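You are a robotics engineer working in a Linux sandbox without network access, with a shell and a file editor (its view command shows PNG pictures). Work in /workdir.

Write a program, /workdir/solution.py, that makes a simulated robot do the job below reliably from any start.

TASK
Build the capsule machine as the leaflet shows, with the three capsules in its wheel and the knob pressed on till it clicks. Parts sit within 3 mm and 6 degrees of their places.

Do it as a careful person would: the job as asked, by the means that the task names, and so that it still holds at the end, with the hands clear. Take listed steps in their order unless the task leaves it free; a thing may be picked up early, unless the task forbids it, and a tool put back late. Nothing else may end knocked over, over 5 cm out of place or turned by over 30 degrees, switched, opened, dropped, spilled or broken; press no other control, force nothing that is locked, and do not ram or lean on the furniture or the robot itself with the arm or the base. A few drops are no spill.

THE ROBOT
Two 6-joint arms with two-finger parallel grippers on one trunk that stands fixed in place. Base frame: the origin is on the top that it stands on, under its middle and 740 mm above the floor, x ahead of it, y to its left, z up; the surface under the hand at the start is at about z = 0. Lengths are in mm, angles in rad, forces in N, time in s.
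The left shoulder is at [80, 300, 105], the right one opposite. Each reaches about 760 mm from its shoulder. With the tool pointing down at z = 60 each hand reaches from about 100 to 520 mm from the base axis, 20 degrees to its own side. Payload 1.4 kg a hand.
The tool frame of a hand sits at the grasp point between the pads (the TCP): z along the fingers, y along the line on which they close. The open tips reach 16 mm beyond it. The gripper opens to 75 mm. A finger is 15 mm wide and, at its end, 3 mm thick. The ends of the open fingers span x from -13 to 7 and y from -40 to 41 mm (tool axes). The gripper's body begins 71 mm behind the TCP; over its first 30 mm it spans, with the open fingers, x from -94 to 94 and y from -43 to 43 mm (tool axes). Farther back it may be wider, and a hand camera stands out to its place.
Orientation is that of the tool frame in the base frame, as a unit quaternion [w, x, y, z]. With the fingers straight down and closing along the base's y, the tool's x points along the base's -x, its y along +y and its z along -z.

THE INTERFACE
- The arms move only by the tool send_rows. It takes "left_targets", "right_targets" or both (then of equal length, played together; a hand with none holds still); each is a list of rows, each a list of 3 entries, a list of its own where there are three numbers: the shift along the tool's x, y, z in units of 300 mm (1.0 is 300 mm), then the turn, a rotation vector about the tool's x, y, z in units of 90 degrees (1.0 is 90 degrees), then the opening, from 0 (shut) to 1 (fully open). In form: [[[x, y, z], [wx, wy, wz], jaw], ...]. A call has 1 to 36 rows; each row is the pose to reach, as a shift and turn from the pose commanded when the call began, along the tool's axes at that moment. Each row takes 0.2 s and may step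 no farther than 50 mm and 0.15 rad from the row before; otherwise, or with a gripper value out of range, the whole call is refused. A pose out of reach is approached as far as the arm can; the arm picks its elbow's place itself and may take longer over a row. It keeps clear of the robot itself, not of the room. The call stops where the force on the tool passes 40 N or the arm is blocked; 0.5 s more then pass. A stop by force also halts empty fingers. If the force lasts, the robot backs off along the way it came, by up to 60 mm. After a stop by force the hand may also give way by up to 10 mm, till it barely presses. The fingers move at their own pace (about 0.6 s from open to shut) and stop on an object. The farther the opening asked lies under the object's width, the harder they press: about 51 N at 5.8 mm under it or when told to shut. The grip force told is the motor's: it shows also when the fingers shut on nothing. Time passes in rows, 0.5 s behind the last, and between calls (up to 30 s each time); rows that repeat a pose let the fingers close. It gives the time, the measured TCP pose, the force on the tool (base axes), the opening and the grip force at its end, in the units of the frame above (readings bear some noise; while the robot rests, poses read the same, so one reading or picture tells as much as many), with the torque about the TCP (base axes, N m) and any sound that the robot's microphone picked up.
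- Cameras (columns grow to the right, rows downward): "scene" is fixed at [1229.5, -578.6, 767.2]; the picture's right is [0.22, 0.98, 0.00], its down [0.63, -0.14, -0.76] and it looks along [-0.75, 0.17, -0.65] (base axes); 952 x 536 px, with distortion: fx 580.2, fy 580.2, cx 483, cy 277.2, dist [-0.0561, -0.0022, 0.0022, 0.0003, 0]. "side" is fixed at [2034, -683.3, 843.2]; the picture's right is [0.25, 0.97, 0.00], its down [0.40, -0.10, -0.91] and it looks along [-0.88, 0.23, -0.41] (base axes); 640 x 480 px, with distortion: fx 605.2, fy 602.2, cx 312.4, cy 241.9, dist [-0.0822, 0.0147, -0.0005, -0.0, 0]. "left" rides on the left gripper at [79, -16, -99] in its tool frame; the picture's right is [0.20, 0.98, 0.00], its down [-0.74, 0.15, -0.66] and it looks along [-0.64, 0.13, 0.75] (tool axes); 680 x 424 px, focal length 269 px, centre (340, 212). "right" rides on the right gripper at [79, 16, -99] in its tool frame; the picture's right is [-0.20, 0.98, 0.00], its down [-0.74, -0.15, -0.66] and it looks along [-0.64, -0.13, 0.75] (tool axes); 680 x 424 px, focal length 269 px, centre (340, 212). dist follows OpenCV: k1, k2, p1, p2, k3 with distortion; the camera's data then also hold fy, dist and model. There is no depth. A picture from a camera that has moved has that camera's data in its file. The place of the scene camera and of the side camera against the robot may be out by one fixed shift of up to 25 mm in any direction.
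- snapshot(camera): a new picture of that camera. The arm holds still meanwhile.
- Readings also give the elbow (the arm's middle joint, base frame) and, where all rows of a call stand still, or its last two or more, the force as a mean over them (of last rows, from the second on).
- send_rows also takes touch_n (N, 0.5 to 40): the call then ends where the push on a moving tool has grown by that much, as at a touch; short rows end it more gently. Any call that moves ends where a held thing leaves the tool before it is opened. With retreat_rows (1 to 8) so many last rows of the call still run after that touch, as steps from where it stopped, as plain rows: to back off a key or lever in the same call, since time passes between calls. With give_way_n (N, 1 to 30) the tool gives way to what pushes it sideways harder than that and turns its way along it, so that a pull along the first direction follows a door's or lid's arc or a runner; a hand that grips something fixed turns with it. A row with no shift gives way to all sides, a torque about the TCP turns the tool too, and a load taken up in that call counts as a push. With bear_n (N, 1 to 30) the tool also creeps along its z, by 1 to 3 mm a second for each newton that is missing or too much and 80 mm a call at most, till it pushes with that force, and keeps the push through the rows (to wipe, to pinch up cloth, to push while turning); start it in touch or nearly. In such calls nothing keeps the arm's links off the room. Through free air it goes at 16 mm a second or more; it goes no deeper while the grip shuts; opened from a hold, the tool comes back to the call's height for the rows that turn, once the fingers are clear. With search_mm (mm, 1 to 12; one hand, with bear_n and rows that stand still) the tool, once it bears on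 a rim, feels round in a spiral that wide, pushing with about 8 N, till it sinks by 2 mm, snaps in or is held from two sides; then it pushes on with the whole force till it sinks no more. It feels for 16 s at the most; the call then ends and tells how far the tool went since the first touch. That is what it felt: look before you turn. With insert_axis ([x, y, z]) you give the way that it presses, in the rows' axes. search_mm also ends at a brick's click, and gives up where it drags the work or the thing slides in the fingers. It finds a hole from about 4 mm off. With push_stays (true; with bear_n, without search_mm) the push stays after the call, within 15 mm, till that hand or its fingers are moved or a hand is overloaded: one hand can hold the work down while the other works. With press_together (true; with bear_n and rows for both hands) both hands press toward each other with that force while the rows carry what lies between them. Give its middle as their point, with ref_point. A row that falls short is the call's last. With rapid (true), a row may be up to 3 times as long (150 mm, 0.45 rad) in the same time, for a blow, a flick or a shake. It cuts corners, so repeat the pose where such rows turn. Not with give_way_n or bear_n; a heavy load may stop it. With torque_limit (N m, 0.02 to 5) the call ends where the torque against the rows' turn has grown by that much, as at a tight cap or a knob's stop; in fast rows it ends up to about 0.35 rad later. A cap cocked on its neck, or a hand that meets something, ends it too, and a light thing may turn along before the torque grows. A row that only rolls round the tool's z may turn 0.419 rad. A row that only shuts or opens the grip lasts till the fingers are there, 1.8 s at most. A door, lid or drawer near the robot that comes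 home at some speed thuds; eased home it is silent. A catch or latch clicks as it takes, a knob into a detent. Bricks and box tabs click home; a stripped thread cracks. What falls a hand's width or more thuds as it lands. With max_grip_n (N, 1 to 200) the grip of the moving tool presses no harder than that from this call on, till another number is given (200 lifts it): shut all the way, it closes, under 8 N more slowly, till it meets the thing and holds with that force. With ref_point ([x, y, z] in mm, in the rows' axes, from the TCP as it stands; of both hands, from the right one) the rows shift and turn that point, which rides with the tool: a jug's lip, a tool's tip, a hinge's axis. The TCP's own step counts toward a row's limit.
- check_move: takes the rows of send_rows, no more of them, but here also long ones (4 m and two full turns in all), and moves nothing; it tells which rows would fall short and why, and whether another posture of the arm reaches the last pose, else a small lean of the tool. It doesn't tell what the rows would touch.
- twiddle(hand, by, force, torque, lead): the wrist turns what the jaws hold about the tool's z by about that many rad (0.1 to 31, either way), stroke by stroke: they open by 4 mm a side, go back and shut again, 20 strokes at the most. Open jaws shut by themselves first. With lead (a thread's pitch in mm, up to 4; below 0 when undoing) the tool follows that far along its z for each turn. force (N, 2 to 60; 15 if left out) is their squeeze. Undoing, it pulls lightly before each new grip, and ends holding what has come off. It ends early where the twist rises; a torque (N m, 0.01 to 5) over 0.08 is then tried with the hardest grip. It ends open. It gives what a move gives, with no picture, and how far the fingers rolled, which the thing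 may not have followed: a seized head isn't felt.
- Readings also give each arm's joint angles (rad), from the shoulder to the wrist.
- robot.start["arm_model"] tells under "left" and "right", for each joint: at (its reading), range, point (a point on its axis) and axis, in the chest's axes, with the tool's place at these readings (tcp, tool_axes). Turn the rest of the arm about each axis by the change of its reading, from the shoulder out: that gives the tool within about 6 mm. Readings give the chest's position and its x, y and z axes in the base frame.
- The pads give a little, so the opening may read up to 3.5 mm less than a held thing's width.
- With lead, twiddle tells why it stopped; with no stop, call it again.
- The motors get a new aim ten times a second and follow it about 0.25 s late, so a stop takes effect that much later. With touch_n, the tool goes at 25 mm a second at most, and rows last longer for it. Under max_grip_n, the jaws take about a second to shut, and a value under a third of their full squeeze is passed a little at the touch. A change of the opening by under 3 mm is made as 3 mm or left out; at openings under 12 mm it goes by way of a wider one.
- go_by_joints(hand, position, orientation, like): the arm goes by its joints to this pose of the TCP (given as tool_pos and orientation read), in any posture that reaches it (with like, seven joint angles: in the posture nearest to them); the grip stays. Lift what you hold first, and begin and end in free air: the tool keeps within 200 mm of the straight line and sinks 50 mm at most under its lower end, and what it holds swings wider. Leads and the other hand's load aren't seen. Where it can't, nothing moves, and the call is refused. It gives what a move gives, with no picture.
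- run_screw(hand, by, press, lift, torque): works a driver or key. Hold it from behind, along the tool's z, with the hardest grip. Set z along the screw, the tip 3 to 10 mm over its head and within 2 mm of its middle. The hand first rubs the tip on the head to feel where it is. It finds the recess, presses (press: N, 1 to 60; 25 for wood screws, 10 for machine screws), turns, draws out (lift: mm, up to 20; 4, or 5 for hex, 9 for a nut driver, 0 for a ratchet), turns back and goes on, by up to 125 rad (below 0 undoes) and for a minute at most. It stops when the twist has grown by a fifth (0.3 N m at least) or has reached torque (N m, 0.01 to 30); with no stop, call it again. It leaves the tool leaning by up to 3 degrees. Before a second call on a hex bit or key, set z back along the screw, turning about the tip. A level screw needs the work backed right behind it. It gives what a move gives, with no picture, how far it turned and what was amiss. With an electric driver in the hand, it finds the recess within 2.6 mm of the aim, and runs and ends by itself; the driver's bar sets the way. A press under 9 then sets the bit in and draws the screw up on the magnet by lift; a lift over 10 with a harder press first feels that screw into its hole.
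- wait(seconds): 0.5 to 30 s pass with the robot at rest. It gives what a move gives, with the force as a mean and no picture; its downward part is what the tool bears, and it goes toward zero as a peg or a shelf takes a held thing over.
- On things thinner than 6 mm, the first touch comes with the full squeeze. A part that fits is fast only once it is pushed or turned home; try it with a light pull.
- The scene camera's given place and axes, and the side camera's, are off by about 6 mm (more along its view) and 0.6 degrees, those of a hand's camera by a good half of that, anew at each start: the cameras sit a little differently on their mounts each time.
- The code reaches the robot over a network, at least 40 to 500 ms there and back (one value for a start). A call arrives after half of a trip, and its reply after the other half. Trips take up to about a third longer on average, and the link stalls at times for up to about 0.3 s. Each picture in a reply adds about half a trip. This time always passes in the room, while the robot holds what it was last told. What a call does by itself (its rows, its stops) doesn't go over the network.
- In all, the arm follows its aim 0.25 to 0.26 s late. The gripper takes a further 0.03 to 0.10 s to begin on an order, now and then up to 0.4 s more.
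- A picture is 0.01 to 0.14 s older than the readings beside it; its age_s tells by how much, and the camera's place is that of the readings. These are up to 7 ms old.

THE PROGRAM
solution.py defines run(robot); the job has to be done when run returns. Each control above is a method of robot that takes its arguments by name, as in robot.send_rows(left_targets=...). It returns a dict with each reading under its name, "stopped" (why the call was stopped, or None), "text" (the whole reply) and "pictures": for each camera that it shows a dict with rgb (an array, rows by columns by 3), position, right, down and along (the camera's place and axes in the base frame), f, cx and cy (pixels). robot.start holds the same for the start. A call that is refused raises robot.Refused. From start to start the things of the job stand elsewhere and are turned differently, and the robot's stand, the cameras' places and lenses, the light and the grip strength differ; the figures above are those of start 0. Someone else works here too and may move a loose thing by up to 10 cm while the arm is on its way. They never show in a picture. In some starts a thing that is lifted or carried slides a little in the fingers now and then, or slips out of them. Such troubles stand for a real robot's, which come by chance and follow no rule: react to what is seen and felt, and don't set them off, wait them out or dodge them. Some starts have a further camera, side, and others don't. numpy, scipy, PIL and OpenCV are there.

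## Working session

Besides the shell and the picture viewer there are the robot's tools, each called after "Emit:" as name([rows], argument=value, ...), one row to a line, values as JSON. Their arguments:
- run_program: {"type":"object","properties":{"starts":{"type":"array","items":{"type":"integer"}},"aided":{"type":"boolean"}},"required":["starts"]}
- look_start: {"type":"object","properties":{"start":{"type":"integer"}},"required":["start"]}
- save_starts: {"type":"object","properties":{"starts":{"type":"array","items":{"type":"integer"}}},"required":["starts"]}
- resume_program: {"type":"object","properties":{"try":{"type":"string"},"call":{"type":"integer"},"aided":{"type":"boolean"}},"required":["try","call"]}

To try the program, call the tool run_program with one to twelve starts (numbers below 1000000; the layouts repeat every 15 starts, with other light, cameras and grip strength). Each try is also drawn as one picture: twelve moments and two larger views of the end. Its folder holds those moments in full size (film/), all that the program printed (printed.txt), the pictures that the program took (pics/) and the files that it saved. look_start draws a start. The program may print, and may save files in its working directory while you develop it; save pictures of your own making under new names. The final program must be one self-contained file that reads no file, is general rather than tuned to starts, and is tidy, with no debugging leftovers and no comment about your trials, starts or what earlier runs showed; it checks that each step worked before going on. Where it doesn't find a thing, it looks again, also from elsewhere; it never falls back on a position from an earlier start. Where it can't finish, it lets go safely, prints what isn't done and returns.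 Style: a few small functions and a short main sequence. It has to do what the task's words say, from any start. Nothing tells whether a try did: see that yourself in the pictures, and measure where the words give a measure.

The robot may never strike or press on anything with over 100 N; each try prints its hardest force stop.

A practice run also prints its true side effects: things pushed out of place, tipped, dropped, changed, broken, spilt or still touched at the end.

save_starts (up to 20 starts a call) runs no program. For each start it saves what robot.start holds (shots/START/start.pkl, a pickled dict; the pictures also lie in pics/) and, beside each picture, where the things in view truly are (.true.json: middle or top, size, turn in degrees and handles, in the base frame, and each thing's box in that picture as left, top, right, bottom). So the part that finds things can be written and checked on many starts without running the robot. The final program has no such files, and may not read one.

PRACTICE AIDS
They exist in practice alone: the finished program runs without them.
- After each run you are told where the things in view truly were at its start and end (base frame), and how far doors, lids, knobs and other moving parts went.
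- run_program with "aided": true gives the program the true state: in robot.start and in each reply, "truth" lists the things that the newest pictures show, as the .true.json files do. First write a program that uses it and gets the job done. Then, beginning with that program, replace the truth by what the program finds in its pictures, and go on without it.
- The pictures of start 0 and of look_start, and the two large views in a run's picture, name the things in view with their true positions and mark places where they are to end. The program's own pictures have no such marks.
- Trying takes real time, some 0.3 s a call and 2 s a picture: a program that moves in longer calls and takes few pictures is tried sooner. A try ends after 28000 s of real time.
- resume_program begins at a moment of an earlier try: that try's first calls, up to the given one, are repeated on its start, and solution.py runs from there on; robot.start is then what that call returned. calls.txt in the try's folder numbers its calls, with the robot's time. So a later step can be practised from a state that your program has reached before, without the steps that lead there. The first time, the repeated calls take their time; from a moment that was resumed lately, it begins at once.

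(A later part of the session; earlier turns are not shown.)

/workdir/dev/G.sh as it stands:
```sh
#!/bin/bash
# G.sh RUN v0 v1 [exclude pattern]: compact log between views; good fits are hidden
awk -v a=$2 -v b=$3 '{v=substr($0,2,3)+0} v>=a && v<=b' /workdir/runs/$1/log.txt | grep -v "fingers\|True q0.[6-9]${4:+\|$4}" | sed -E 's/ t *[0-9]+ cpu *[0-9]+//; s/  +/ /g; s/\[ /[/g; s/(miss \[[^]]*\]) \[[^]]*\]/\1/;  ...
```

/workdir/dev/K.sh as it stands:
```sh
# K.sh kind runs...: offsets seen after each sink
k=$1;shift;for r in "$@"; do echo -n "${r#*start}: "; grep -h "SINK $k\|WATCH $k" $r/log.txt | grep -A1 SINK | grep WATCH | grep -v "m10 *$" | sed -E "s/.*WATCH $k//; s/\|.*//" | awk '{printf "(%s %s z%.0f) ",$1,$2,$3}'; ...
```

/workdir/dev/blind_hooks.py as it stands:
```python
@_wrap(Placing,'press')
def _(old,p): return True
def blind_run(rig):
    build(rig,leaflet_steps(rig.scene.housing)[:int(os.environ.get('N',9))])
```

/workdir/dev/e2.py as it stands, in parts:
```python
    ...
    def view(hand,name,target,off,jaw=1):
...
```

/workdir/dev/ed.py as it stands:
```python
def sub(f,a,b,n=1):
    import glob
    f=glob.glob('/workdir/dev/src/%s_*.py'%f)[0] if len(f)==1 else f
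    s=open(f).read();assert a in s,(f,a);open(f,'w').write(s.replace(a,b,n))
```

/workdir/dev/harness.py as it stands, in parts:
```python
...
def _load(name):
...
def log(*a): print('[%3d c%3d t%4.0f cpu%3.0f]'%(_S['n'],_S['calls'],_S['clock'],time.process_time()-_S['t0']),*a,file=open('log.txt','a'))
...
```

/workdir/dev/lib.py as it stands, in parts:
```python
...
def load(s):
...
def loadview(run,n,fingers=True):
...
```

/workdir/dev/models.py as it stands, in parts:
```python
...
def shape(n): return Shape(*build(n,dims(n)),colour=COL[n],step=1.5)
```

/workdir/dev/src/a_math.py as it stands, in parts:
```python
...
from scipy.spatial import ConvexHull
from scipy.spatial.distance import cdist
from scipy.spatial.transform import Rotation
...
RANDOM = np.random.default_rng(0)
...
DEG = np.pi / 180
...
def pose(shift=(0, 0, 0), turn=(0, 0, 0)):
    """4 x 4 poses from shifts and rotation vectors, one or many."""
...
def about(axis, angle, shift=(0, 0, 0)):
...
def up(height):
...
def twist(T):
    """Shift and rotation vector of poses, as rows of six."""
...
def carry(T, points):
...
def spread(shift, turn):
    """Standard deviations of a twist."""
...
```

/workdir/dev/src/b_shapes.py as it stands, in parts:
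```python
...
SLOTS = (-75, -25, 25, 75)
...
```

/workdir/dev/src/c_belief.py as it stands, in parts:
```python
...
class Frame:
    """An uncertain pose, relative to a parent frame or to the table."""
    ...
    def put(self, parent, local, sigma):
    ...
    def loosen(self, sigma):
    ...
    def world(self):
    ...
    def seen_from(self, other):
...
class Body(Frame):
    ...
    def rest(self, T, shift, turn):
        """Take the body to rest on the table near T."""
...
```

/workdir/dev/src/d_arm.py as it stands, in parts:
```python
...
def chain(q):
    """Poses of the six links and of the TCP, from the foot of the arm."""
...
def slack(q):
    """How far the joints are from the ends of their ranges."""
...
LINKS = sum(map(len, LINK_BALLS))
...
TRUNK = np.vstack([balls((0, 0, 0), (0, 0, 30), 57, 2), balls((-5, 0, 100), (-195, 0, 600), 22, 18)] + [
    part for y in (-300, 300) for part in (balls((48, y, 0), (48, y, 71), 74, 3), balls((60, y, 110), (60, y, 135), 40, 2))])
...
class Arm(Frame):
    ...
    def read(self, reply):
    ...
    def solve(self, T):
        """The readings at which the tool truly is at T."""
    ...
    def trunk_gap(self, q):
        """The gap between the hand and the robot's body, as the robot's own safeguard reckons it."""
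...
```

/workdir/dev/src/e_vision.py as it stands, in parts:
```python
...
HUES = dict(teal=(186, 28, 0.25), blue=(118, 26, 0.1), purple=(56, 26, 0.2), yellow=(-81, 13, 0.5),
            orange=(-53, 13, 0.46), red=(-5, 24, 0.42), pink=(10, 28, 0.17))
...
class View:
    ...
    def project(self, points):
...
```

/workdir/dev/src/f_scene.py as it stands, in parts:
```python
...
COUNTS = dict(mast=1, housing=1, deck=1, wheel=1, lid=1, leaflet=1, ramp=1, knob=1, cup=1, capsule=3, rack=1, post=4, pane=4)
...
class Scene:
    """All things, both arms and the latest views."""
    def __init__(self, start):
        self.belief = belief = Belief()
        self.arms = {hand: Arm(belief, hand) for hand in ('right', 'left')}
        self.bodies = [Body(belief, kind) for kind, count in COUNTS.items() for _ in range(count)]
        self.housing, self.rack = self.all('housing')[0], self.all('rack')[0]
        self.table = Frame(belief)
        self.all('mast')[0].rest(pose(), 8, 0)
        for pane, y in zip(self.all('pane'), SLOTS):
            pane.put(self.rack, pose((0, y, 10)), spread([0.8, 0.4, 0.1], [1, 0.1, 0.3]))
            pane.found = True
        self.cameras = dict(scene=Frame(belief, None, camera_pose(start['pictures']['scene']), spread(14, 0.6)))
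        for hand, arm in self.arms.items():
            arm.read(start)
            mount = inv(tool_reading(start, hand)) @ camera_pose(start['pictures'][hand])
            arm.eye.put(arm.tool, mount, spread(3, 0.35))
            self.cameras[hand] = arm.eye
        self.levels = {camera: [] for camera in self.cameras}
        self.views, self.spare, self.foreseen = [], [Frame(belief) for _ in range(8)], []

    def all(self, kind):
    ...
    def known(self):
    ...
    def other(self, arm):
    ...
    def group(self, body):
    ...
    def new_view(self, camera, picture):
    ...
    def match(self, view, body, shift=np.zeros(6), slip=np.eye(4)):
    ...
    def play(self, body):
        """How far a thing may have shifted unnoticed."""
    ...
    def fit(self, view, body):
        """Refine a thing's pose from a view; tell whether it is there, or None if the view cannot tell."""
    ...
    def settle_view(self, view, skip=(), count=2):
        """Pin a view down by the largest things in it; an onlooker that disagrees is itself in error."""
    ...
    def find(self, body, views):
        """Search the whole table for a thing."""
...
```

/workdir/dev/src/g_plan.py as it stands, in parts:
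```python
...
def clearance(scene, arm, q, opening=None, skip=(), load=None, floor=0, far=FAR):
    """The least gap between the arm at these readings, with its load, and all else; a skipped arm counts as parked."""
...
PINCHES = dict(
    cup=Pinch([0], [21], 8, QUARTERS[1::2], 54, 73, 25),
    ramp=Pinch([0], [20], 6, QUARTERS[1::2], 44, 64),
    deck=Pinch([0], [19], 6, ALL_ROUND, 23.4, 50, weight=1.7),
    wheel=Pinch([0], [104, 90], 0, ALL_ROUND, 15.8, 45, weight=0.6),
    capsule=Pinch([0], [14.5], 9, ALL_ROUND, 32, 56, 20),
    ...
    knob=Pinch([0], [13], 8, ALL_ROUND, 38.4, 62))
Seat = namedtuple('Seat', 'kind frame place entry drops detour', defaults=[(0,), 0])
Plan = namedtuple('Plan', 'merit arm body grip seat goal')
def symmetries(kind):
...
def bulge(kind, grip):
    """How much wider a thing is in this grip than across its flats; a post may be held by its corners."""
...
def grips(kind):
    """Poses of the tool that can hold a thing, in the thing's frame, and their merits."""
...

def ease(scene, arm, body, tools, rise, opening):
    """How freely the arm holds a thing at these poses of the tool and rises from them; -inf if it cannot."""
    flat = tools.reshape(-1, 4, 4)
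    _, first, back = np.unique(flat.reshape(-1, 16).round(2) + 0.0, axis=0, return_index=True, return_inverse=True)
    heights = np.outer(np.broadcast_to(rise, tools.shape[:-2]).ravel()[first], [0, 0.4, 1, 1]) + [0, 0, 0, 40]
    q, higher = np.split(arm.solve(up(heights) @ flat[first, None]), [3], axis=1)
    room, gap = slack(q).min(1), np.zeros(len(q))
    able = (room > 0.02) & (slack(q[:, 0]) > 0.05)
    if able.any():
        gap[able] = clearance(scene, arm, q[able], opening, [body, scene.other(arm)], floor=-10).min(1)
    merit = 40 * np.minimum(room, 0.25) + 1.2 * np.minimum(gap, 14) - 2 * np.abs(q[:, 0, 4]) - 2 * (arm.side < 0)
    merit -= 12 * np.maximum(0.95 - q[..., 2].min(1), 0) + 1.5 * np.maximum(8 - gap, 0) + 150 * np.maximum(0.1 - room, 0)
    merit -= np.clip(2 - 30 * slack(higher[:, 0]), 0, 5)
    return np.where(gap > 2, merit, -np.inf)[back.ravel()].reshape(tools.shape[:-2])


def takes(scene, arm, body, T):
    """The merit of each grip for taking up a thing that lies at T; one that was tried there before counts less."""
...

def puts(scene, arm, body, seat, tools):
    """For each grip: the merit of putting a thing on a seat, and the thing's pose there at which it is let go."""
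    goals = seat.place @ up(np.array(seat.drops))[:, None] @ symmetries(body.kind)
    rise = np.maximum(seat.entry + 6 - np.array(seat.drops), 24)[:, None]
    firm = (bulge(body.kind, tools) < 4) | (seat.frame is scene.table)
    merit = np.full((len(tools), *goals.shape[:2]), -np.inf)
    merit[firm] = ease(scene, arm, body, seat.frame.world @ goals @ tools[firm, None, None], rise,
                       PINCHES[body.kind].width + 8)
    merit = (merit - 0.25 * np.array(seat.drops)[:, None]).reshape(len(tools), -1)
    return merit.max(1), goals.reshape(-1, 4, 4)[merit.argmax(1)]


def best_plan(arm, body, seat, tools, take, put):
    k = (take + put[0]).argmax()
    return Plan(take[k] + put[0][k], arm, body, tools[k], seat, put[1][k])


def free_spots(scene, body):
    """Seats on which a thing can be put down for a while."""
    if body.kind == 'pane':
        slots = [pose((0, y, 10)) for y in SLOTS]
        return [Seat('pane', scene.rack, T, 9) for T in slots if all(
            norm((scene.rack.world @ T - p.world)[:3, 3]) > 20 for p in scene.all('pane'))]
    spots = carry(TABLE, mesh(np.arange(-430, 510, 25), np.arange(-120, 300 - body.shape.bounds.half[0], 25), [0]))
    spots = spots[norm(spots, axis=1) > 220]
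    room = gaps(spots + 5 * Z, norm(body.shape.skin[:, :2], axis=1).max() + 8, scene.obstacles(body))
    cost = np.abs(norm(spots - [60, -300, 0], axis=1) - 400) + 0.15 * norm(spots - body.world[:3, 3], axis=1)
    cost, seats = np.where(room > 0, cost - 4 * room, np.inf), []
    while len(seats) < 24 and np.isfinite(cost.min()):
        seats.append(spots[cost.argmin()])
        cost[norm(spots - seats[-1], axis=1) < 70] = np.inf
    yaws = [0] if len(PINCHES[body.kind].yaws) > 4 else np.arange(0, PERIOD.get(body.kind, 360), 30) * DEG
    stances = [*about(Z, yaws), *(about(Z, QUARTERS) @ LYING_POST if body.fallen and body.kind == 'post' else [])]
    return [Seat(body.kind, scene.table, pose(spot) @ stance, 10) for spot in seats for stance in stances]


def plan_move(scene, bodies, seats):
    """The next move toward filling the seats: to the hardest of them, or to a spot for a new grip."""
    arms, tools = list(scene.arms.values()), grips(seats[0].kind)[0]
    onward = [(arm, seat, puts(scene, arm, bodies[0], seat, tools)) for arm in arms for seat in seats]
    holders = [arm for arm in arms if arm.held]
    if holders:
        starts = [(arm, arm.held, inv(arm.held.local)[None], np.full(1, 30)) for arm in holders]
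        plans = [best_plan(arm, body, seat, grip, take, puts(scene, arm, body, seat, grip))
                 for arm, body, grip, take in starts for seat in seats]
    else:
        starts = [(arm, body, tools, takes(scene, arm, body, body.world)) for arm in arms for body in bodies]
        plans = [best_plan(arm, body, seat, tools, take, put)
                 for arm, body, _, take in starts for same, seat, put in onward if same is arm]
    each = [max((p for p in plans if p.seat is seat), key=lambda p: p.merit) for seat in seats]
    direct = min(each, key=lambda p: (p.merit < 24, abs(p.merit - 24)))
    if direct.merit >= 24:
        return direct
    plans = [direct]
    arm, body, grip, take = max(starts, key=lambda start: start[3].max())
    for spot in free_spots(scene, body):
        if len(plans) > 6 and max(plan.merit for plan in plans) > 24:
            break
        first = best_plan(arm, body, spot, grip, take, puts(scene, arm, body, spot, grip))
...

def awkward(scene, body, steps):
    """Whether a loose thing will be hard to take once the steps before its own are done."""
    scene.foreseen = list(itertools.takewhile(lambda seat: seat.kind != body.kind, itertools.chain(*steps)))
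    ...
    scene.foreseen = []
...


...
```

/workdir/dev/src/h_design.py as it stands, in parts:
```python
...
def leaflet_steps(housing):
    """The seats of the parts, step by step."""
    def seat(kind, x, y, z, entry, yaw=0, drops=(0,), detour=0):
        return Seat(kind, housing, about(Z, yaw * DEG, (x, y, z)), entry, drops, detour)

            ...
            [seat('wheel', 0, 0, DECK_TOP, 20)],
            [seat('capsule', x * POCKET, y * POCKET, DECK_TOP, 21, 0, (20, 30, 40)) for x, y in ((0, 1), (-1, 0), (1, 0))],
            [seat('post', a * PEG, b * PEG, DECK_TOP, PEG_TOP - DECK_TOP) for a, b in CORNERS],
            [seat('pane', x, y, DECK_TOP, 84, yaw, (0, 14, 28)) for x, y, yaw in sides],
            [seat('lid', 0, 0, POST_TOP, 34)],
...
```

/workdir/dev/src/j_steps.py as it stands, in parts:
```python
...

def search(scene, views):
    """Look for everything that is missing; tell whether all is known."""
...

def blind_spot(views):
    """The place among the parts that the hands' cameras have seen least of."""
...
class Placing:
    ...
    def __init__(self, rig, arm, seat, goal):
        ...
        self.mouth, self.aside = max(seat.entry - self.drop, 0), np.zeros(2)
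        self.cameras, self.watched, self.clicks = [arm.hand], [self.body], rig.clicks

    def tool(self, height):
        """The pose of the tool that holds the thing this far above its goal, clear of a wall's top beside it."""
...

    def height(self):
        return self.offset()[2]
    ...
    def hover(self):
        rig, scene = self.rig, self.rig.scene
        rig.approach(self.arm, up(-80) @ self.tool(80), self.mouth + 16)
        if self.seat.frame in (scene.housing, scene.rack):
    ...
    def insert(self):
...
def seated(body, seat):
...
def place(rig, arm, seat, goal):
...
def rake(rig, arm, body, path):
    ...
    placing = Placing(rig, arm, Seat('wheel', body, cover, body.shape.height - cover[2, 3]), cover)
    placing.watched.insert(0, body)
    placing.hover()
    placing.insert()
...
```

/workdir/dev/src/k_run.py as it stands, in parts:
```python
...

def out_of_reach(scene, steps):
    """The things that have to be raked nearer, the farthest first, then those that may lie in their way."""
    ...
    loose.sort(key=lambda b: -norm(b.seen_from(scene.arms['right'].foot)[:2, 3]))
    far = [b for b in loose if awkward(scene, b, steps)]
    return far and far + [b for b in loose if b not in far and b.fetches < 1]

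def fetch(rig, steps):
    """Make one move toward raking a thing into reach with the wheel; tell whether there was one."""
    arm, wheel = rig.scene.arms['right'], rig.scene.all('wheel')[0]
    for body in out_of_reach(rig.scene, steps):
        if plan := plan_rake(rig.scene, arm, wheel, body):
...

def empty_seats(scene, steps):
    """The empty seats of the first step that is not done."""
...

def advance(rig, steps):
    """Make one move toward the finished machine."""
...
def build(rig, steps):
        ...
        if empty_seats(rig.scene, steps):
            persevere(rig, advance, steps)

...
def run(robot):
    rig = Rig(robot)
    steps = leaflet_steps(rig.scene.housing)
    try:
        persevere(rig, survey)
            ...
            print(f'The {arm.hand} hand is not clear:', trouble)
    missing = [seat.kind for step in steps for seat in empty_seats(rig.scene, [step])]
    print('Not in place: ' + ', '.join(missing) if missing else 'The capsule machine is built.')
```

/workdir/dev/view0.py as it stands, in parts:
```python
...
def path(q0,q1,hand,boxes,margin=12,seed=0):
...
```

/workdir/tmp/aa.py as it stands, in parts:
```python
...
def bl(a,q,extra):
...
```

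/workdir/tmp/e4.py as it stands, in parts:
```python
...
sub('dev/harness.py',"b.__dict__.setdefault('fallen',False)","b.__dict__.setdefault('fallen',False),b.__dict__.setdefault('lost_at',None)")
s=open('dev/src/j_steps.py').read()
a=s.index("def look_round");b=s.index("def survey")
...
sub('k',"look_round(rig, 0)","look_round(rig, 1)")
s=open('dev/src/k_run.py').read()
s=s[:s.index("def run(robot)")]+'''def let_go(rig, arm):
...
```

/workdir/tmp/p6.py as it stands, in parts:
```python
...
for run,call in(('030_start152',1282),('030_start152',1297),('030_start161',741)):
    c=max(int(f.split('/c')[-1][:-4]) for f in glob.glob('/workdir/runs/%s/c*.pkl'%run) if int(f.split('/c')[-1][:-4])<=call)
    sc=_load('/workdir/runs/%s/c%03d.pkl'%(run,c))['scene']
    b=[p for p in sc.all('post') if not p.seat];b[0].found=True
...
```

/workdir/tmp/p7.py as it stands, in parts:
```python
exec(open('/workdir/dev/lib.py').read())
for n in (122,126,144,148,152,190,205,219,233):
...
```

```bash
cd /workdir && bash dev/G.sh 031_start173 334 353 "view\|None\|move\|housing\|knob\|lid" | head -24; cat > tmp/p8.py <<'E'
exec(open('/workdir/dev/lib.py').read())
def at(run,call):
    c=max(int(f.split('/c')[-1][:-4]) for f in glob.glob('/workdir/runs/%s/c*.pkl'%run) if int(f.split('/c')[-1][:-4])<=call)
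    return _load('/workdir/runs/%s/c%03d.pkl'%(run,c))['scene']
sc=at(sys.argv[1],int(sys.argv[2]));kind=sys.argv[3]
tools=grips(kind)[0];B=[b for b in sc.all(kind) if not b.seat];seats=[s for st in leaflet_steps(sc.housing) for s in st if s.kind==kind]
for a in sc.arms.values():
    T=[takes(sc,a,b,b.world) for b in B];print(a.hand,'takes',np.array([t.max() for t in T]).round())
    for s in seats:
        p=puts(sc,a,B[0],s,tools)[0];print('  ',s.place[:2,3],(s.frame.world@s.place)[:2,3].round(),'put %.0f n%d'%(p.max(),(p>5).sum()),np.array([(t+p).max() for t in T]).round())
E
grep "PLAN pane" runs/031_start173/log.txt | head -3 | sed -E 's/ +/ /g' | cut -c1-110; python tmp/p8.py 031_start173 1118 pane
```

```text
334,1118 PLAN pane1 right merit -4 tilt 8 grip [-40 0 66] to rack 0 75.0 10 0 0 0
338,1139 GRASP off 0 -0.1 1.1 -0.2 0 0.1 -> 0.7 0 1.5 -0.1 0.2 0.1
340,1143 TROUBLE no place to look from for the left arm
343,1146 pane1 True q0.45 n37 s5.2 | 3.5 -2.1 5.5 0.4 -0.3 -0.5
343,1146 WATCH pane 2.4 -3.0 32.6 -2.9 1.2 0.6 | m9 
345,1150 WATCH pane 2.1 1.9 16.4 0.2 0.3 -0.3 | m9 
347,1153 WATCH pane 0.1 0.3 17.5 0.2 0 0.3 | m9 
347,1162 SINK pane -2.4 1.4 14.7 0.4 0.4 0.1 | m9 
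349,1164 WATCH pane -0.9 3.9 15.6 0.8 0.5 0.1 | m9 
351,1167 WATCH pane -0.6 6.3 16.9 0.9 0.4 0.2 | m9 
353,1174 WATCH pane 0.1 0.9 17.8 0.9 -0.2 0 | m9 
353,1180 TROUBLE the right arm is held up F[-1 0 21] dq[0.1 -4.1 -3.7 2.7 2.8 -0 ]
353,1183 ADVANCE pane
[254 c846 t1346 cpu154] PLAN pane2 right merit 42 tilt 24 grip [-20. 0. 54.] to housing -68.0 0.0 80.0 0.0 0.0
[269 c905 t1430 cpu161] PLAN pane3 right merit 33 tilt 24 grip [20. 0. 54.] to housing 68.0 0.0 80.0 -0.0 -0.0
[298 c1001 t1556 cpu174] PLAN pane0 right merit 33 tilt 8 grip [-40. 0. 66.] to rack 0.0 75.0 10.0 0.0 0.0 0.0
right takes [23.]
   [  0. -68.] [ 329. -162.] put -inf n0 [-inf]
   [68.  0.] [ 233. -153.] put 9 n38 [4.]
   [ 0. 68.] [ 224. -248.] put -inf n0 [-inf]
   [-68.   0.] [ 319. -258.] put 8 n34 [-4.]
left takes [20.]
   [  0. -68.] [ 329. -162.] put 4 n0 [-inf]
   [68.  0.] [ 233. -153.] put -inf n0 [-inf]
   [ 0. 68.] [ 224. -248.] put -5 n0 [-inf]
   [-68.   0.] [ 319. -258.] put -inf n0 [-inf]
```

```bash
cd /workdir && python tmp/p8.py 031_start173 846 pane; cat > tmp/p9.py <<'E'
import sys;sys.argv=['',"031_start173",'1118','pane']
exec(open('tmp/p8.py').read().split('for a in sc.arms')[0])
s=seats[2];b=B[0]
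for a in sc.arms.values():
    goals=s.place@up(np.array(s.drops))[:,None]@symmetries('pane');T=(s.frame.world@goals@tools[:,None,None])
    rise=np.broadcast_to((90-np.array(s.drops))[:,None],T.shape[:3]).ravel();T=T.reshape(-1,4,4)
    q=a.solve(up(np.outer(rise,[0,.4,1]))@T[:,None]);sl=slack(q).min(1);ok=np.argsort(-sl)[:600]
    g=clearance(sc,a,q[ok],11,[b,sc.other(a)],floor=-10).min(1)
    for k in np.argsort(-np.minimum(g/50,sl[ok]))[:4]:
        i=ok[k];print(a.hand,tools[i//6][[0,2],3],'tilt %.0f rise %d sl %.2f gap %.0f'%(np.arccos(-T[i][2,2])/DEG,rise[i],sl[i],g[k]),(q[i,0]/DEG).round(),(q[i,2]/DEG).round())
E
python tmp/p9.py; python dev/show.py 031_start173 2 1 346o 514o
```

```text
right takes [23. 23. 26. 25.]
   [  0. -68.] [ 329. -162.] put -inf n0 [-inf -inf -inf -inf]
   [68.  0.] [ 233. -153.] put 27 n64 [ 2. 24. 46. 33.]
   [ 0. 68.] [ 224. -249.] put -inf n0 [-inf -inf -inf -inf]
   [-68.   0.] [ 319. -258.] put 26 n102 [-inf  14.  42.  28.]
left takes [-inf  20.  25.  25.]
   [  0. -68.] [ 329. -162.] put 21 n40 [-inf -inf  33.  42.]
   [68.  0.] [ 233. -153.] put -inf n0 [-inf -inf -inf -inf]
   [ 0. 68.] [ 224. -249.] put -5 n0 [-inf -inf   2.   6.]
   [-68.   0.] [ 319. -258.] put -inf n0 [-inf -inf -inf -inf]
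right [40. 42.] tilt 32 rise 62 sl -0.02 gap 3 [ 21. -25. 119.  74.  31.  66.] [ 21. -21. 102.  87.  31.  66.]
right [-40.  42.] tilt 32 rise 62 sl -0.02 gap 3 [ 21. -25. 119.  74.  31.  66.] [ 21. -21. 102.  87.  31.  66.]
right [-40.  42.] tilt 24 rise 62 sl -0.03 gap 1 [ 14. -23. 116.  75.  22.  60.] [ 14. -19.  99.  88.  22.  60.]
right [40. 42.] tilt 24 rise 62 sl -0.03 gap 1 [ 14. -23. 116.  75.  22.  60.] [ 14. -19.  99.  88.  22.  60.]
left [20. 66.] tilt 56 rise 62 sl 0.06 gap 7 [-79.  35.  60.  27. -22. -10.] [-79.  43.  33.  47. -22. -10.]
left [-20.  66.] tilt 56 rise 62 sl 0.06 gap 7 [-79.  35.  60.  27. -22. -10.] [-79.  43.  33.  47. -22. -10.]
left [20. 66.] tilt 56 rise 76 sl 0.06 gap 6 [-79.  35.  64.  24. -22. -10.] [-79.  43.  33.  47. -22. -10.]
left [-20.  66.] tilt 56 rise 76 sl 0.06 gap 6 [-79.  35.  64.  24. -22. -10.] [-79.  43.  33.  47. -22. -10.]
```

View /workdir/tmp/a.png

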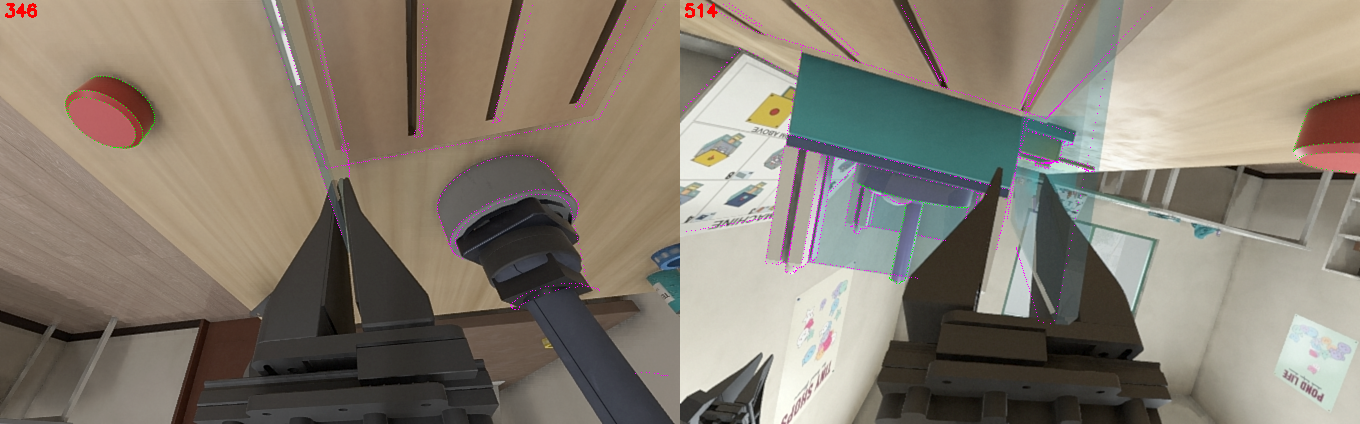

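```bash
cd /workdir && cat > dev/hmap.py <<'E'
exec(open('/workdir/dev/lib.py').read())
def worst(sc,steps,kinds):
    o={}
    for st in steps:
        k=st[0].kind
        if k not in kinds: continue
        sc.foreseen=list(itertools.takewhile(lambda s:s.kind!=k,itertools.chain(*steps)));t,g=grips(k)
        o[k]=min(max(puts(sc,a,sc.all(k)[0],s,t)[0].max() for a in sc.arms.values()) for s in st)
    return o
def one(a):
    x,y,yaw=a
    sc=Scene(ST);sc.housing.rest(about(Z,yaw*DEG,(x,y,0)),1,1)
    o=worst(sc,leaflet_steps(sc.housing),os.environ.get('K','pane').split());k=min(o,key=o.get)
    return '%3.0f'%o[k] if o[k]>-99 else '  -'
ST=load(0)[0]
import multiprocessing as mp
xs=range(220,530,40)
with mp.get_context('fork').Pool(2) as p:
  print('   x',*xs)
  for y in range(-160,-370,-50):
    print(y,*[' '.join(p.map(one,[(x,y,yaw) for x in xs]))+' |' for yaw in map(int,sys.argv[1:])])
E
time python dev/hmap.py 110 133 155
```

```text
   x 220 260 300 340 380 420 460 500
-160  15  21  19  19  17  14   5  -5 |   -  -3  19  19  17  17  16  10 | -25   9  20  20  21  20  20  17 |
-210  -6  16  17  17  14   5  -4  -6 |   -   -  -1  16  18  15  11   5 |  -5  15  22  22  21  20  18  11 |
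-260   -   -  15  10   6  -4  -5   - | -27  -3  15  17  18  18  18  14 |  -3   6  11  13  13  13  10   3 |
-310   -   -   6  -1  -4 -11   -   - |  -8  14  21  22  22  22  20  18 |   -   -   -   -   -   -   -   - |
-360   6   9  11  12  10   9   7 -15 |   -  -4   9  16  18  20  18  17 |   -   -   -   -   -   -   -   - |
real	1m23.519s
user	2m39.241s
sys	0m0.710s
```

```bash
cd /workdir && python - <<'E'
import sys;sys.path.insert(0,'dev')
from ed import sub
sub('g',"'kind frame place entry drops detour', defaults=[(0,), 0])","'kind frame place entry drops detour leans', defaults=[(0,), 0, (0,)])")
sub('g',"def ease(scene, arm, body, tools, rise, opening):","def ease(scene, arm, body, tools, rise, opening, sway=np.eye(4)):")
sub('g',"""    q, higher = np.split(arm.solve(up(heights) @ flat[first, None]), [3], axis=1)
""","""    sways = np.array([np.eye(4), np.eye(4), sway, sway])
    q, higher = np.split(arm.solve(sways @ up(heights) @ flat[first, None]), [3], axis=1)
""")
s=open('dev/src/g_plan.py').read()
a=s.index('def puts(');b=s.index('def best_plan')
s=s[:a]+'''def entries(scene, arm, body, seat, tools, drops):
    """For each lean that a thing may have at a seat's mouth: the merit of lowering it to these poses of the tool."""
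    mouth, rise = seat.frame.world @ seat.place @ up(seat.entry), np.maximum(seat.entry + 6 - drops, 24)
    return np.array([ease(scene, arm, body, tools, rise, PINCHES[body.kind].width + 8,
                          mouth @ about(X, lean * DEG) @ inv(mouth)) - 0.4 * abs(lean) for lean in seat.leans])


def puts(scene, arm, body, seat, tools):
    """For each grip: the merit of putting a thing on a seat, and the thing's pose there at which it is let go."""
    drops = np.array(seat.drops)[:, None]
    goals = seat.place @ up(drops) @ symmetries(body.kind)
    firm = (bulge(body.kind, tools) < 4) | (seat.frame is scene.table)
    merit = np.full((len(tools), *goals.shape[:2]), -np.inf)
    merit[firm] = entries(scene, arm, body, seat, seat.frame.world @ goals @ tools[firm, None, None], drops).max(0)
    merit = (merit - 0.25 * drops).reshape(len(tools), -1)
    return merit.max(1), goals.reshape(-1, 4, 4)[merit.argmax(1)]


'''+s[b:]
open('dev/src/g_plan.py','w').write(s)
sub('g',"""                 for arm, body, _, take in starts for same, seat, put in onward if same is arm]
    each = [max((p for p in plans if p.seat is seat), key=lambda p: p.merit) for seat in seats]
    direct = min(each, key""","""                 for arm, body, _, take in starts for same, seat, put in onward if same is arm]
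        plans = share_out(plans, bodies, seats)
    direct = min(plans, key""")
sub('g','''def plan_move(''','''def share_out(plans, bodies, seats):
    """One plan for each seat, with a different thing for each, so that none of them is poor."""
    table = [[max((p for p in plans if p.body is body and p.seat is seat), key=lambda p: p.merit) for seat in seats]
             for body in bodies]
    cost = [[np.exp(-max(plan.merit, -10) / 15) for plan in row] for row in table]
    return [table[i][j] for i, j in zip(*linear_sum_assignment(cost))]


def plan_move(''')
sub('a',"from scipy.spatial.distance","from scipy.optimize import linear_sum_assignment\nfrom scipy.spatial.distance")
sub('h',"""def seat(kind, x, y, z, entry, yaw=0, drops=(0,), detour=0):
        return Seat(kind, housing, about(Z, yaw * DEG, (x, y, z)), entry, drops, detour)""","""def seat(kind, x, y, z, entry, yaw=0, **ways):
        return Seat(kind, housing, about(Z, yaw * DEG, (x, y, z)), entry, **ways)""")
sub('h',"21, 0, (20, 30, 40))","21, drops=(20, 30, 40))")
sub('h',"yaw, (0, 14, 28))","yaw, drops=(0, 14, 28), leans=(0, 10, -10))")
sub('j',"""        self.cameras, self.watched""","""        merits = entries(rig.scene, arm, arm.held, seat, (seat.frame.world @ goal @ self.grip)[None], self.drop)
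        self.lean = seat.leans[merits.argmax()] * DEG * seat.place[:3, 0]
        self.cameras, self.watched""")
s=open('dev/src/j_steps.py').read()
a=s.index('    def tool(self, height)');b=s.index('    def height(self)')
s=s[:a]+'''    def station(self, height):
        """The thing's pose this far above its goal: wide of a wall beside the seat, and leaning till it is inside."""
        above = (height - self.mouth) / 30
        shift = np.r_[self.aside, height] + self.seat.detour * np.clip(above - 0.3, 0, 1) * Y
        return pose(self.goal[:3, 3] + shift, self.lean * np.clip(above + 1, 0, 1)) @ pose(-self.goal[:3, 3]) @ self.goal

    def tool(self, height):
        return self.seat.frame.world @ self.station(height) @ inv(self.body.local)

    def offset(self):
        """How the thing is shifted and turned from its way down, and its height, in the axes of what it goes on."""
        now = self.body.seen_from(self.seat.frame)
        height = now[2, 3] - self.goal[2, 3]
        due = self.station(height)
        return (twist(inv(due) @ now).reshape(2, 3) @ due[:3, :3].T).ravel() + np.r_[height * Z, 0, 0, 0]

'''+s[b:]
open('dev/src/j_steps.py','w').write(s)
sub('j',"up(-80) @ self.tool(80)","up(-90) @ self.tool(90)")
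sub('j',"[arm.hand], [self.body], rig.clicks","[arm.hand], [self.body], rig.clicks\n        if seat.frame not in (rig.scene.housing, rig.scene.table):\n            self.watched.insert(0, seat.frame)")
sub('j',"    placing.watched.insert(0, body)\n","")
E
grep -n "^def up" -A3 dev/src/a_math.py; time python dev/hmap.py 110 133 155
```

```text
49:def up(height):
50-    return pose(np.multiply.outer(height, Z))
51-
52-
   x 220 260 300 340 380 420 460 500
-160  15  21  19  19  17  14   8   0 |  -9  -1  19  19  17  18  18  10 |   1  15  20  22  22  22  20  17 |
-210  -6  16  17  17  14   6   1  -6 |   -  -1  11  17  18  17  15  12 |   5  19  22  22  22  22  18  15 |
-260   -  -8  15  10   6  -4  -5 -21 |  -5  11  17  21  21  21  18  16 |  13  16  18  19  19  18  16  12 |
-310 -21  -0   8  10  10   4 -23   - |  -1  18  22  22  22  22  22  18 |   6   9   9  11  12   9  -3 -20 |
-360  14  17  18  18  18  18  14   6 | -10  11  18  21  22  21  18  17 |  -7  -0  -6  -5 -14   -   -   - |
real	4m2.068s
user	7m44.341s
sys	0m1.385s
```

```bash
cd /workdir && python - <<'E'
import sys;sys.path.insert(0,'dev')
from ed import sub
sub('h',"leans=(0, 10, -10)","leans=(0, 9, -9, 16, -16)")
E
bash dev/K.sh ramp runs/031*; bash dev/K.sh knob runs/031*; cat > tmp/ab.py <<'E'
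exec(open('tmp/aa.py').read().split('ok=[]')[0])
ok=[]
for run in sorted(glob.glob('runs/026*')+glob.glob('runs/03*')):
    try:P=np.loadtxt(run+'/plays.txt')
    except Exception: continue
    bad={int(m)+1 for m in re.findall(r'c *(\d+) t[^\]]*\] +said.*meet the robot',open(run+'/log.txt').read())};m=(999,0);last=0
    for r in P:
        C,R=bl(A[int(r[1])],r[15:21]*DEG,ex);d=(cdist(C,TRUNK[:20,:3])-R[:,None]-TRUNK[:20,3]).min(1);k=4+d[4:LINKS].argmin()
        if int(r[0]) in bad:
            if r[0]>last+12: print(run[5:],int(r[0]),'link',k,round(d[k]),'hand',round(A[int(r[1])].trunk_gap(r[15:21]*DEG)));last=r[0]
        elif not any(abs(r[0]-b)<12 for b in bad): m=min(m,(round(d[k]),int(k)))
    ok.append(m)
print(sorted(ok)[:8])
E
python tmp/ab.py | tail -4
```

```text
166: (0.2 -0.2 z2) 169: (0.2 -1.6 z13) (-2.3 -0.1 z13) (-0.2 -0.0 z13) (-1.8 0.1 z1) 172: (0.3 0.1 z1) 173: (-0.2 -0.3 z1) 176: (-0.0 0.1 z1) 179: (-0.6 0.8 z6) (-0.6 1.7 z7) (-0.6 2.2 z6) (-0.6 3.2 z8) (2.1 -0.2 z15) (-0.8 -1.4 z13) (0.1 0.4 z0) 
166: (0.4 -0.6 z16) (0.9 0.1 z16) (-1.8 -1.6 z2) 169: (1.2 0.1 z2) 172: (-2.4 -0.3 z16) (-0.3 0.3 z2) 173: 176: (1.9 0.3 z18) (-1.4 0.1 z4) 179: 
026_start68 695 link 16 4 hand -10
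031_start176 1092 link 14 69 hand 26
031_start176 1105 link 14 68 hand 25
[(3, 16), (33, 16), (42, 16), (43, 16), (49, 16), (50, 16), (56, 16), (60, 19)]
```

```bash
cd /workdir && bash dev/G.sh 031_start179 29 50 "view\|None\|move" | grep -v "housing\|lid\|deck" | cut -c1-70 | head -20; python dev/show.py 031_start179 3 1.6 37:200,60,280,240o 38:200,20,280,240o 50:200,20,280,240o
```

```text
29,98 GRASP off -0.2 -0.1 0.4 0 -0.1 -0.2 -> -0.1 0.2 1.2 -0.1 -0.1 0
34,108 WATCH ramp 0.2 15.8 77.4 0.4 -0.3 -0.2 | m14 
36,114 ramp False q0.19 n81 s2.3 | 0 0 0 0 0 0
36,114 WATCH ramp -1.3 1.2 22.4 -0.1 0.1 -0.4 | m14 
38,118 ramp False q0.09 n90 s1.0 | 0 0 0 0 0 0
38,118 WATCH ramp 1.5 1.0 21.3 0.3 -0.2 -0.1 | m14 
40,125 ramp False q0.16 n75 s2.0 | 0 0 0 0 0 0
40,125 WATCH ramp 2.1 1.7 19.6 0.4 -0.3 0 | m14 
40,137 SINK ramp 0.1 1.2 4.7 -0.2 0.1 -0.4 | m14 
42,139 ramp False q0.13 n57 s1.0 | 0 0 0 0 0 0
42,139 WATCH ramp -0.6 0.8 6.5 -0.3 0.2 -0.3 | m14 
44,142 ramp False q0.16 n65 s2.8 | 0 0 0 0 0 0
44,142 WATCH ramp 0.7 2.7 17.7 -0.1 -0.4 -0.2 | m14 
46,146 ramp False q0.10 n73 s0.7 | 0 0 0 0 0 0
46,146 WATCH ramp -1.1 -0.2 22.5 -0.1 0.1 -0.2 | m14 
46,156 SINK ramp 0.3 1.6 5.5 -0.3 0 -0.3 | m14 
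48,158 ramp False q0.10 n62 s1.6 | 0 0 0 0 0 0
48,158 WATCH ramp -0.6 1.7 7.0 -0.2 0.2 -0.3 | m14 
50,161 ramp False q0.10 n91 s1.7 | 0 0 0 0 0 0
50,161 WATCH ramp 0.8 3.2 18.6 0.2 -0.5 -0.2 | m14 
```

View /workdir/tmp/a.png

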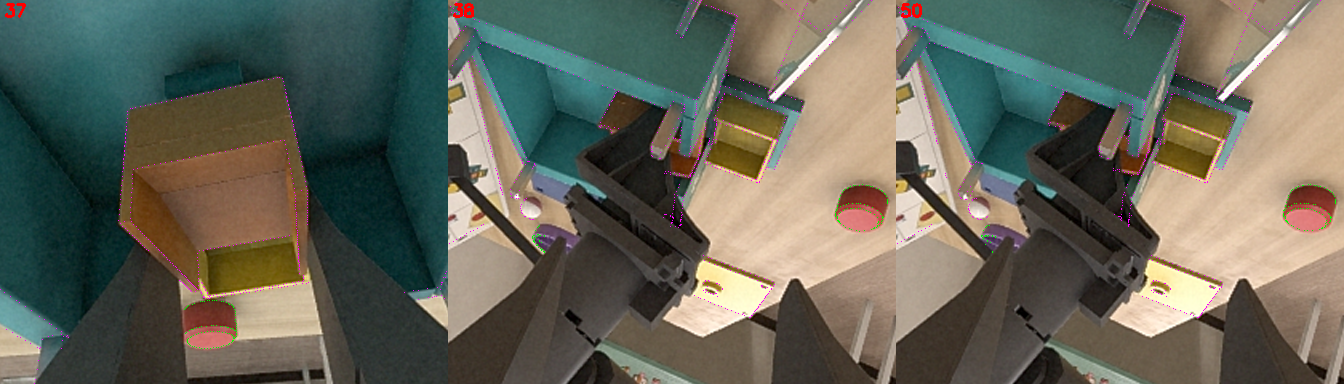

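```bash
cd /workdir && cat > tmp/p10.py <<'E'
exec(open('/workdir/dev/lib.py').read())
import re
for run in sorted(glob.glob('runs/03[01]*')):
    ns=[int(n) for n,z in re.findall(r'\[ *(\d+)[^\]]*\] +WATCH ramp +\S+ +\S+ +(\S+).*m(?:9|14)',open(run+'/log.txt').read()) if float(z)<30] if os.path.exists(run+'/log.txt') else []
    for n in ns[:1]:
        sc,cam,p=loadview(run[5:],n);v=sc.new_view(cam,p);b=sc.all('ramp')[0];sc.settle_view(v,[b])
        m=np.zeros(v.size[::-1],np.uint8);cv2.fillConvexPoly(m,cv2.convexHull(v.project(carry(b.seen_from(v.frame),b.shape.bounds.corners)).astype(np.int32)),1)
        t=v.tone[m>0];t=t[(np.hypot(t[:,0],t[:,1])>.35)&(t[:,0]>.1)];h=np.arctan2(t[:,1],t[:,0])/DEG;M=sc.match(v,b)
        print(run[14:],cam,np.percentile(h,[10,50,90]).round(),np.percentile(np.hypot(t[:,0],t[:,1]),[50]),sc.levels[cam][-1][:2],np.median(sc.levels[cam],0)[:2],'q%.2f n%d'%(M.quality,M.count))
E
python tmp/p10.py
```

```text
152 left [-60. -57. -47.] [0.62] [ 0.14 -0.21] [ 0.14 -0.22] q0.53 n88
153 left [-62. -59. -53.] [0.72] [ 0.1 -0.2] [ 0.1  -0.19] q0.59 n54
159 left [-62. -58. -47.] [0.66] [ 0.13 -0.2 ] [ 0.14 -0.22] q0.51 n55
161 left [-70. -61. -52.] [0.62] [ 0.12 -0.25] [ 0.11 -0.25] q0.46 n94
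162 left [-61. -58. -52.] [0.71] [ 0.18 -0.27] [ 0.18 -0.27] q0.49 n94
163 left [-60. -57. -48.] [0.75] [ 0.12 -0.22] [ 0.12 -0.21] q0.60 n59
70 left [-66. -59. -52.] [0.61] [ 0.14 -0.21] [ 0.14 -0.21] q0.29 n85
166 left [-62. -58. -51.] [0.7] [ 0.13 -0.23] [ 0.13 -0.23] q0.47 n65
169 left [-64. -61. -52.] [0.62] [ 0.11 -0.17] [ 0.11 -0.18] q0.37 n46
172 left [-61. -57. -51.] [1.] [ 0.11 -0.21] [ 0.1  -0.19] q0.45 n135
173 left [-60. -58. -53.] [1.06] [ 0.11 -0.23] [ 0.1 -0.2] q0.61 n208
176 left [-66. -60. -54.] [0.73] [ 0.13 -0.27] [ 0.12 -0.25] q0.66 n111
179 left [-67. -60. -52.] [0.64] [ 0.17 -0.21] [ 0.18 -0.25] q0.33 n75
```

```bash
cd /workdir && cat > tmp/p11.py <<'E'
s=open('tmp/p10.py').read();s=s[:s.index('        m=np.zeros')]+'''
        o=[]
        for H in ((-53,13,.46),(-58,17,.46),(-58,17,.36),(-65,30,.25)):
            HUES['orange']=H;M=sc.match(v,b);M2=sc.match(v,b,spread(3,1));o.append('q%.2f/%.2f %s'%(M.quality,M2.quality,twist(inv(b.seen_from(v.frame))@M2.pose)[:3].round()))
        HUES['orange']=(-53,13,.46);print(run[14:],M.count,*o)
'''
exec(s)
E
python tmp/p11.py | sed -E 's/\.([] ])/\1/g; s/-0([] ])/0\1/g; s/ +/ /g'
```

```text
152 88 q0.53/0.56 [-1 0 -2] q0.53/0.55 [-1 0 -2] q0.66/0.66 [-1 0 -2] q0.69/0.70 [-1 0 -2]
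153 54 q0.59/0.59 [0 0 0] q0.60/0.60 [0 0 0] q0.64/0.63 [0 0 0] q0.65/0.65 [0 0 0]
159 55 q0.51/0.51 [ 2 1 -1] q0.50/0.51 [ 2 1 -1] q0.55/0.56 [ 2 1 -1] q0.53/0.55 [ 2 1 -1]
161 93 q0.46/0.49 [-3 -1 2] q0.51/0.53 [-3 -1 2] q0.64/0.65 [-3 -1 2] q0.72/0.70 [-3 -1 2]
162 96 q0.49/0.50 [1 0 0] q0.49/0.50 [1 0 0] q0.53/0.52 [1 0 1] q0.51/0.50 [1 0 1]
163 59 q0.60/0.58 [ 2 0 0] q0.60/0.57 [ 2 0 0] q0.62/0.60 [ 2 0 0] q0.63/0.60 [2 0 0]
70 87 q0.29/0.28 [0 -1 0] q0.32/0.32 [-1 0 0] q0.32/0.33 [0 0 0] q0.37/0.31 [ 4 -2 2]
166 65 q0.47/0.45 [-3 -1 2] q0.46/0.45 [-3 -1 2] q0.47/0.47 [-3 -1 2] q0.42/0.44 [-2 -1 2]
169 46 q0.37/0.42 [0 0 0] q0.39/0.44 [0 0 0] q0.41/0.46 [0 0 0] q0.45/0.47 [0 0 0]
172 130 q0.45/0.48 [ 1 -1 2] q0.47/0.49 [ 1 -1 2] q0.50/0.50 [ 1 -1 3] q0.55/0.53 [ 2 -2 3]
173 208 q0.61/0.63 [ 1 0 0] q0.61/0.63 [ 1 0 0] q0.61/0.63 [ 1 0 0] q0.61/0.62 [ 1 0 0]
176 110 q0.66/0.68 [-1 2 1] q0.67/0.68 [-1 2 1] q0.70/0.71 [-2 2 2] q0.70/0.70 [-2 2 2]
179 75 q0.33/0.34 [ 2 -1 1] q0.34/0.34 [ 2 -1 1] q0.39/0.38 [ 2 -1 2] q0.50/0.46 [ 4 -2 2]
```

```bash
cd /workdir && python - <<'E'
import sys;sys.path.insert(0,'dev')
from ed import sub
sub('j',"            felt += self.height() < home + 1\n","            inside = self.height() < max(home + 1, min(self.mouth / 2, 13))\n            felt += inside\n")
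sub('j',"""            self.aside = np.clip(0.3 * self.aside - 0.7 * self.offset()[:2] + RANDOM.normal(0, 0.3 * k, 2), -2.5, 2.5)
""","""            if not inside:
                self.aside = np.clip(0.3 * self.aside - 0.7 * self.offset()[:2] + RANDOM.normal(0, 0.3 * k, 2), -2.5, 2.5)
""")
sub('e',"orange=(-53, 13, 0.46)","orange=(-56, 15, 0.41)")
E
grep -n "def stand_off" -B1 -A3 dev/src/g_plan.py | head -0; sed -n '1,200p' dev/blind.py | cut -c1-220 | head -60
```

```text
exec(open('/workdir/dev/fake.py').read().split("if __name__")[0])
n=sys.argv[1];os.makedirs('/workdir/tmp/b'+n,exist_ok=True);os.chdir('/workdir/tmp/b'+n);open('log.txt','w')
st,tr,sc,v=fullscene(n);F=Fake(n)
_install()
rig=Rig(F);rig.scene=sc;sc.views=[];[rig.anchor(a) for a in sc.arms.values()]
_r=np.random.default_rng(int(n)+100*int(os.environ.get('E',0)))
for a in sc.arms.values() if 'E' in os.environ else []: a.errors[0]=_r.normal(0,1.5*DEG,6);a.correct(np.zeros(18))
Arm.friction=lambda s,q:0*q
Rig.look=lambda s,c,skip=():None
Rig.sees=lambda s,c,*b:True
Scene.review=lambda s,v,b:True
Scene.follow_up=lambda s,v,b:None
Scene.fit=lambda s,v,b:True
_d0=_dump
def _dump(*a,**k): pass
_rep=F.rep
def rep():
    r=_rep()
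    for h in F.q:
        r[h+'_finger_force']=0;r[h+'_ft_force']=[0,0,0]
        if F.o[h]<1: r[h+'_opening']=PINCHES[_S['kind']].width
    return r
F.rep=rep
@_wrap(globals(),'grasp')
def _(old,rig,arm,body,grip): _S['kind']=body.kind;old(rig,arm,body,grip)
@_wrap(Placing,'sink')
def _(old,p,*a):
    old(p,*a);p.rig.glide(p.arm,p.tool(0))
exec(open('/workdir/dev/blind_hooks.py').read())
try: blind_run(rig)
except Exception: log(traceback.format_exc())
_d0('c0.pkl',sc)
log('END',[b.kind for b in sc.bodies if b.kind in PINCHES and not b.seat])
```

```bash
cd /workdir && python - <<'E'
import sys;sys.path.insert(0,'dev')
from ed import sub
s=open('dev/src/j_steps.py').read()
a=s.index('def search(');b=s.index('def blind_spot')
s=s[:a]+'''def find_seated(scene, body, views):
    """Look for a lost thing in the seats into which it may have fallen."""
    def support(seat):
        body.put(seat.frame, seat.place, np.zeros(6))
        body.loosen(scene.play(body) * 0.6)
        matches = [scene.match(view, body) for view in views]
        return sum(match.score - 0.5 for match in matches if match.count >= 20)

    seats = [seat for seat in empty_seats(scene) if seat.kind == body.kind]
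    seat = max(seats + (free_spots(scene, body) if body.kind == 'pane' else []), key=support, default=None)
    if seat and support(seat) > 0.25:
        body.found = any([scene.fit(view, body) for view in views])
        if body.found and seat.frame is scene.housing and body.kind != 'knob' and seated(body, seat):
            body.seat = seat
    return body.found


def search(scene, views):
    """Look for everything that is missing; tell whether all is known."""
    fixed = [view for view in views if view.camera == 'scene']
    for kind in COUNTS:
        for body in scene.all(kind):
            if not (body.found or body.fallen and find_seated(scene, body, views)
                    or kind != 'pane' and scene.find(body, views)
                    or kind not in ('post', 'pane') and len(views) > 1 and scene.find(body, fixed)):
                break
    return all(body.known for body in scene.bodies)


'''+s[b:]
open('dev/src/j_steps.py','w').write(s)
sub('g',"""        return [Seat('pane', scene.rack, T, 9) for T in slots if all(
            norm((scene.rack.world @ T - p.world)[:3, 3]) > 20 for p in scene.all('pane'))]""",
"""        taken = [pane.local[1, 3] for pane in scene.group(scene.rack)[1:]]
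        return [Seat('pane', scene.rack, pose((0, y, 10)), 9) for y in SLOTS if all(abs(y - t) > 20 for t in taken)]""")
sub('g',"        slots = [pose((0, y, 10)) for y in SLOTS]\n","")
# the steps now live in the scene
s=open('dev/src/k_run.py').read()
a=s.index('def empty_seats(');b=s.index('def advance')
s=s[:a]+s[b:]
for x,y in (("(scene, steps)","(scene)"),("(rig, steps)","(rig)"),("(scene, b, steps)","(scene, b)"),("(rig.scene, steps)","(rig.scene)"),("advance, steps)","advance)"),
  ("    steps = leaflet_steps(rig.scene.housing)\n",""),
  ("[seat.kind for step in steps for seat in empty_seats(rig.scene, [step])]","[body.kind for body in rig.scene.bodies if body.kind in PINCHES and not body.seat]")):
    assert x in s,x; s=s.replace(x,y)
open('dev/src/k_run.py','w').write(s)
open('dev/src/h_design.py','a').write('''

def empty_seats(scene):
    """The empty seats of the first step that is not done."""
    filled = [id(body.seat) for body in scene.bodies]
    return next(filter(None, ([seat for seat in step if id(seat) not in filled] for step in scene.steps)), [])
''')
sub('g',"def awkward(scene, body, steps)","def awkward(scene, body)")
sub('g',"itertools.chain(*steps)","itertools.chain(*scene.steps)")
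sub('f',"        self.table = Frame(belief)\n","        self.table, self.steps = Frame(belief), leaflet_steps(self.housing)\n")
E
grep -n "steps" dev/harness.py dev/blind_hooks.py dev/src/*.py | cut -c1-220
```

```text
dev/harness.py:82:    def _(old,rig,steps):
dev/harness.py:83:        _dump('c%03d.pkl'%_S['calls'],rig.scene,S={k:_S[k] for k in('n','calls','clock')});log('ADVANCE',empty_seats(rig.scene,steps)[0].kind);return old(rig,steps)
dev/harness.py:118:    steps=leaflet_steps(rig.scene.housing)
dev/harness.py:120:        if b.seat: b.seat=min([s for st in steps for s in st if s.kind==b.kind],key=lambda s:norm(s.place[:2,3]-b.seat.place[:2,3]))
dev/harness.py:121:    return rig,steps
dev/blind_hooks.py:4:    build(rig,leaflet_steps(rig.scene.housing)[:int(os.environ.get('N',9))])
dev/src/a_math.py:94:        steps = RANDOM.normal(size=(size,) + guesses.shape[1:]) * sigma * scale
dev/src/a_math.py:95:        fresh = guesses[RANDOM.choice(best, size)] + steps * (RANDOM.random(steps.shape) < 0.6)
dev/src/b_shapes.py:148:    steps = [box(-214, 214, 152 * k, 300 - 135 * k, 0, 264 * k + 22) for k in np.arange(12) / 12]
dev/src/b_shapes.py:149:    return Shape(('snow', face), obstacle=steps)
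dev/src/f_scene.py:55:        self.table, self.steps = Frame(belief), leaflet_steps(self.housing)
dev/src/f_scene.py:76:        """Shapes and poses of the things, with the parts of the foreseen steps in their seats."""
dev/src/g_plan.py:281:    """Whether a loose thing will be hard to take once the steps before its own are done."""
dev/src/g_plan.py:282:    scene.foreseen = list(itertools.takewhile(lambda seat: seat.kind != body.kind, itertools.chain(*scene.steps)))
dev/src/h_design.py:5:def leaflet_steps(housing):
dev/src/h_design.py:25:    return next(filter(None, ([seat for seat in step if id(seat) not in filled] for step in scene.steps)), [])
dev/src/j_steps.py:211:        """Go down in steps till the thing is home or bears on something."""
```

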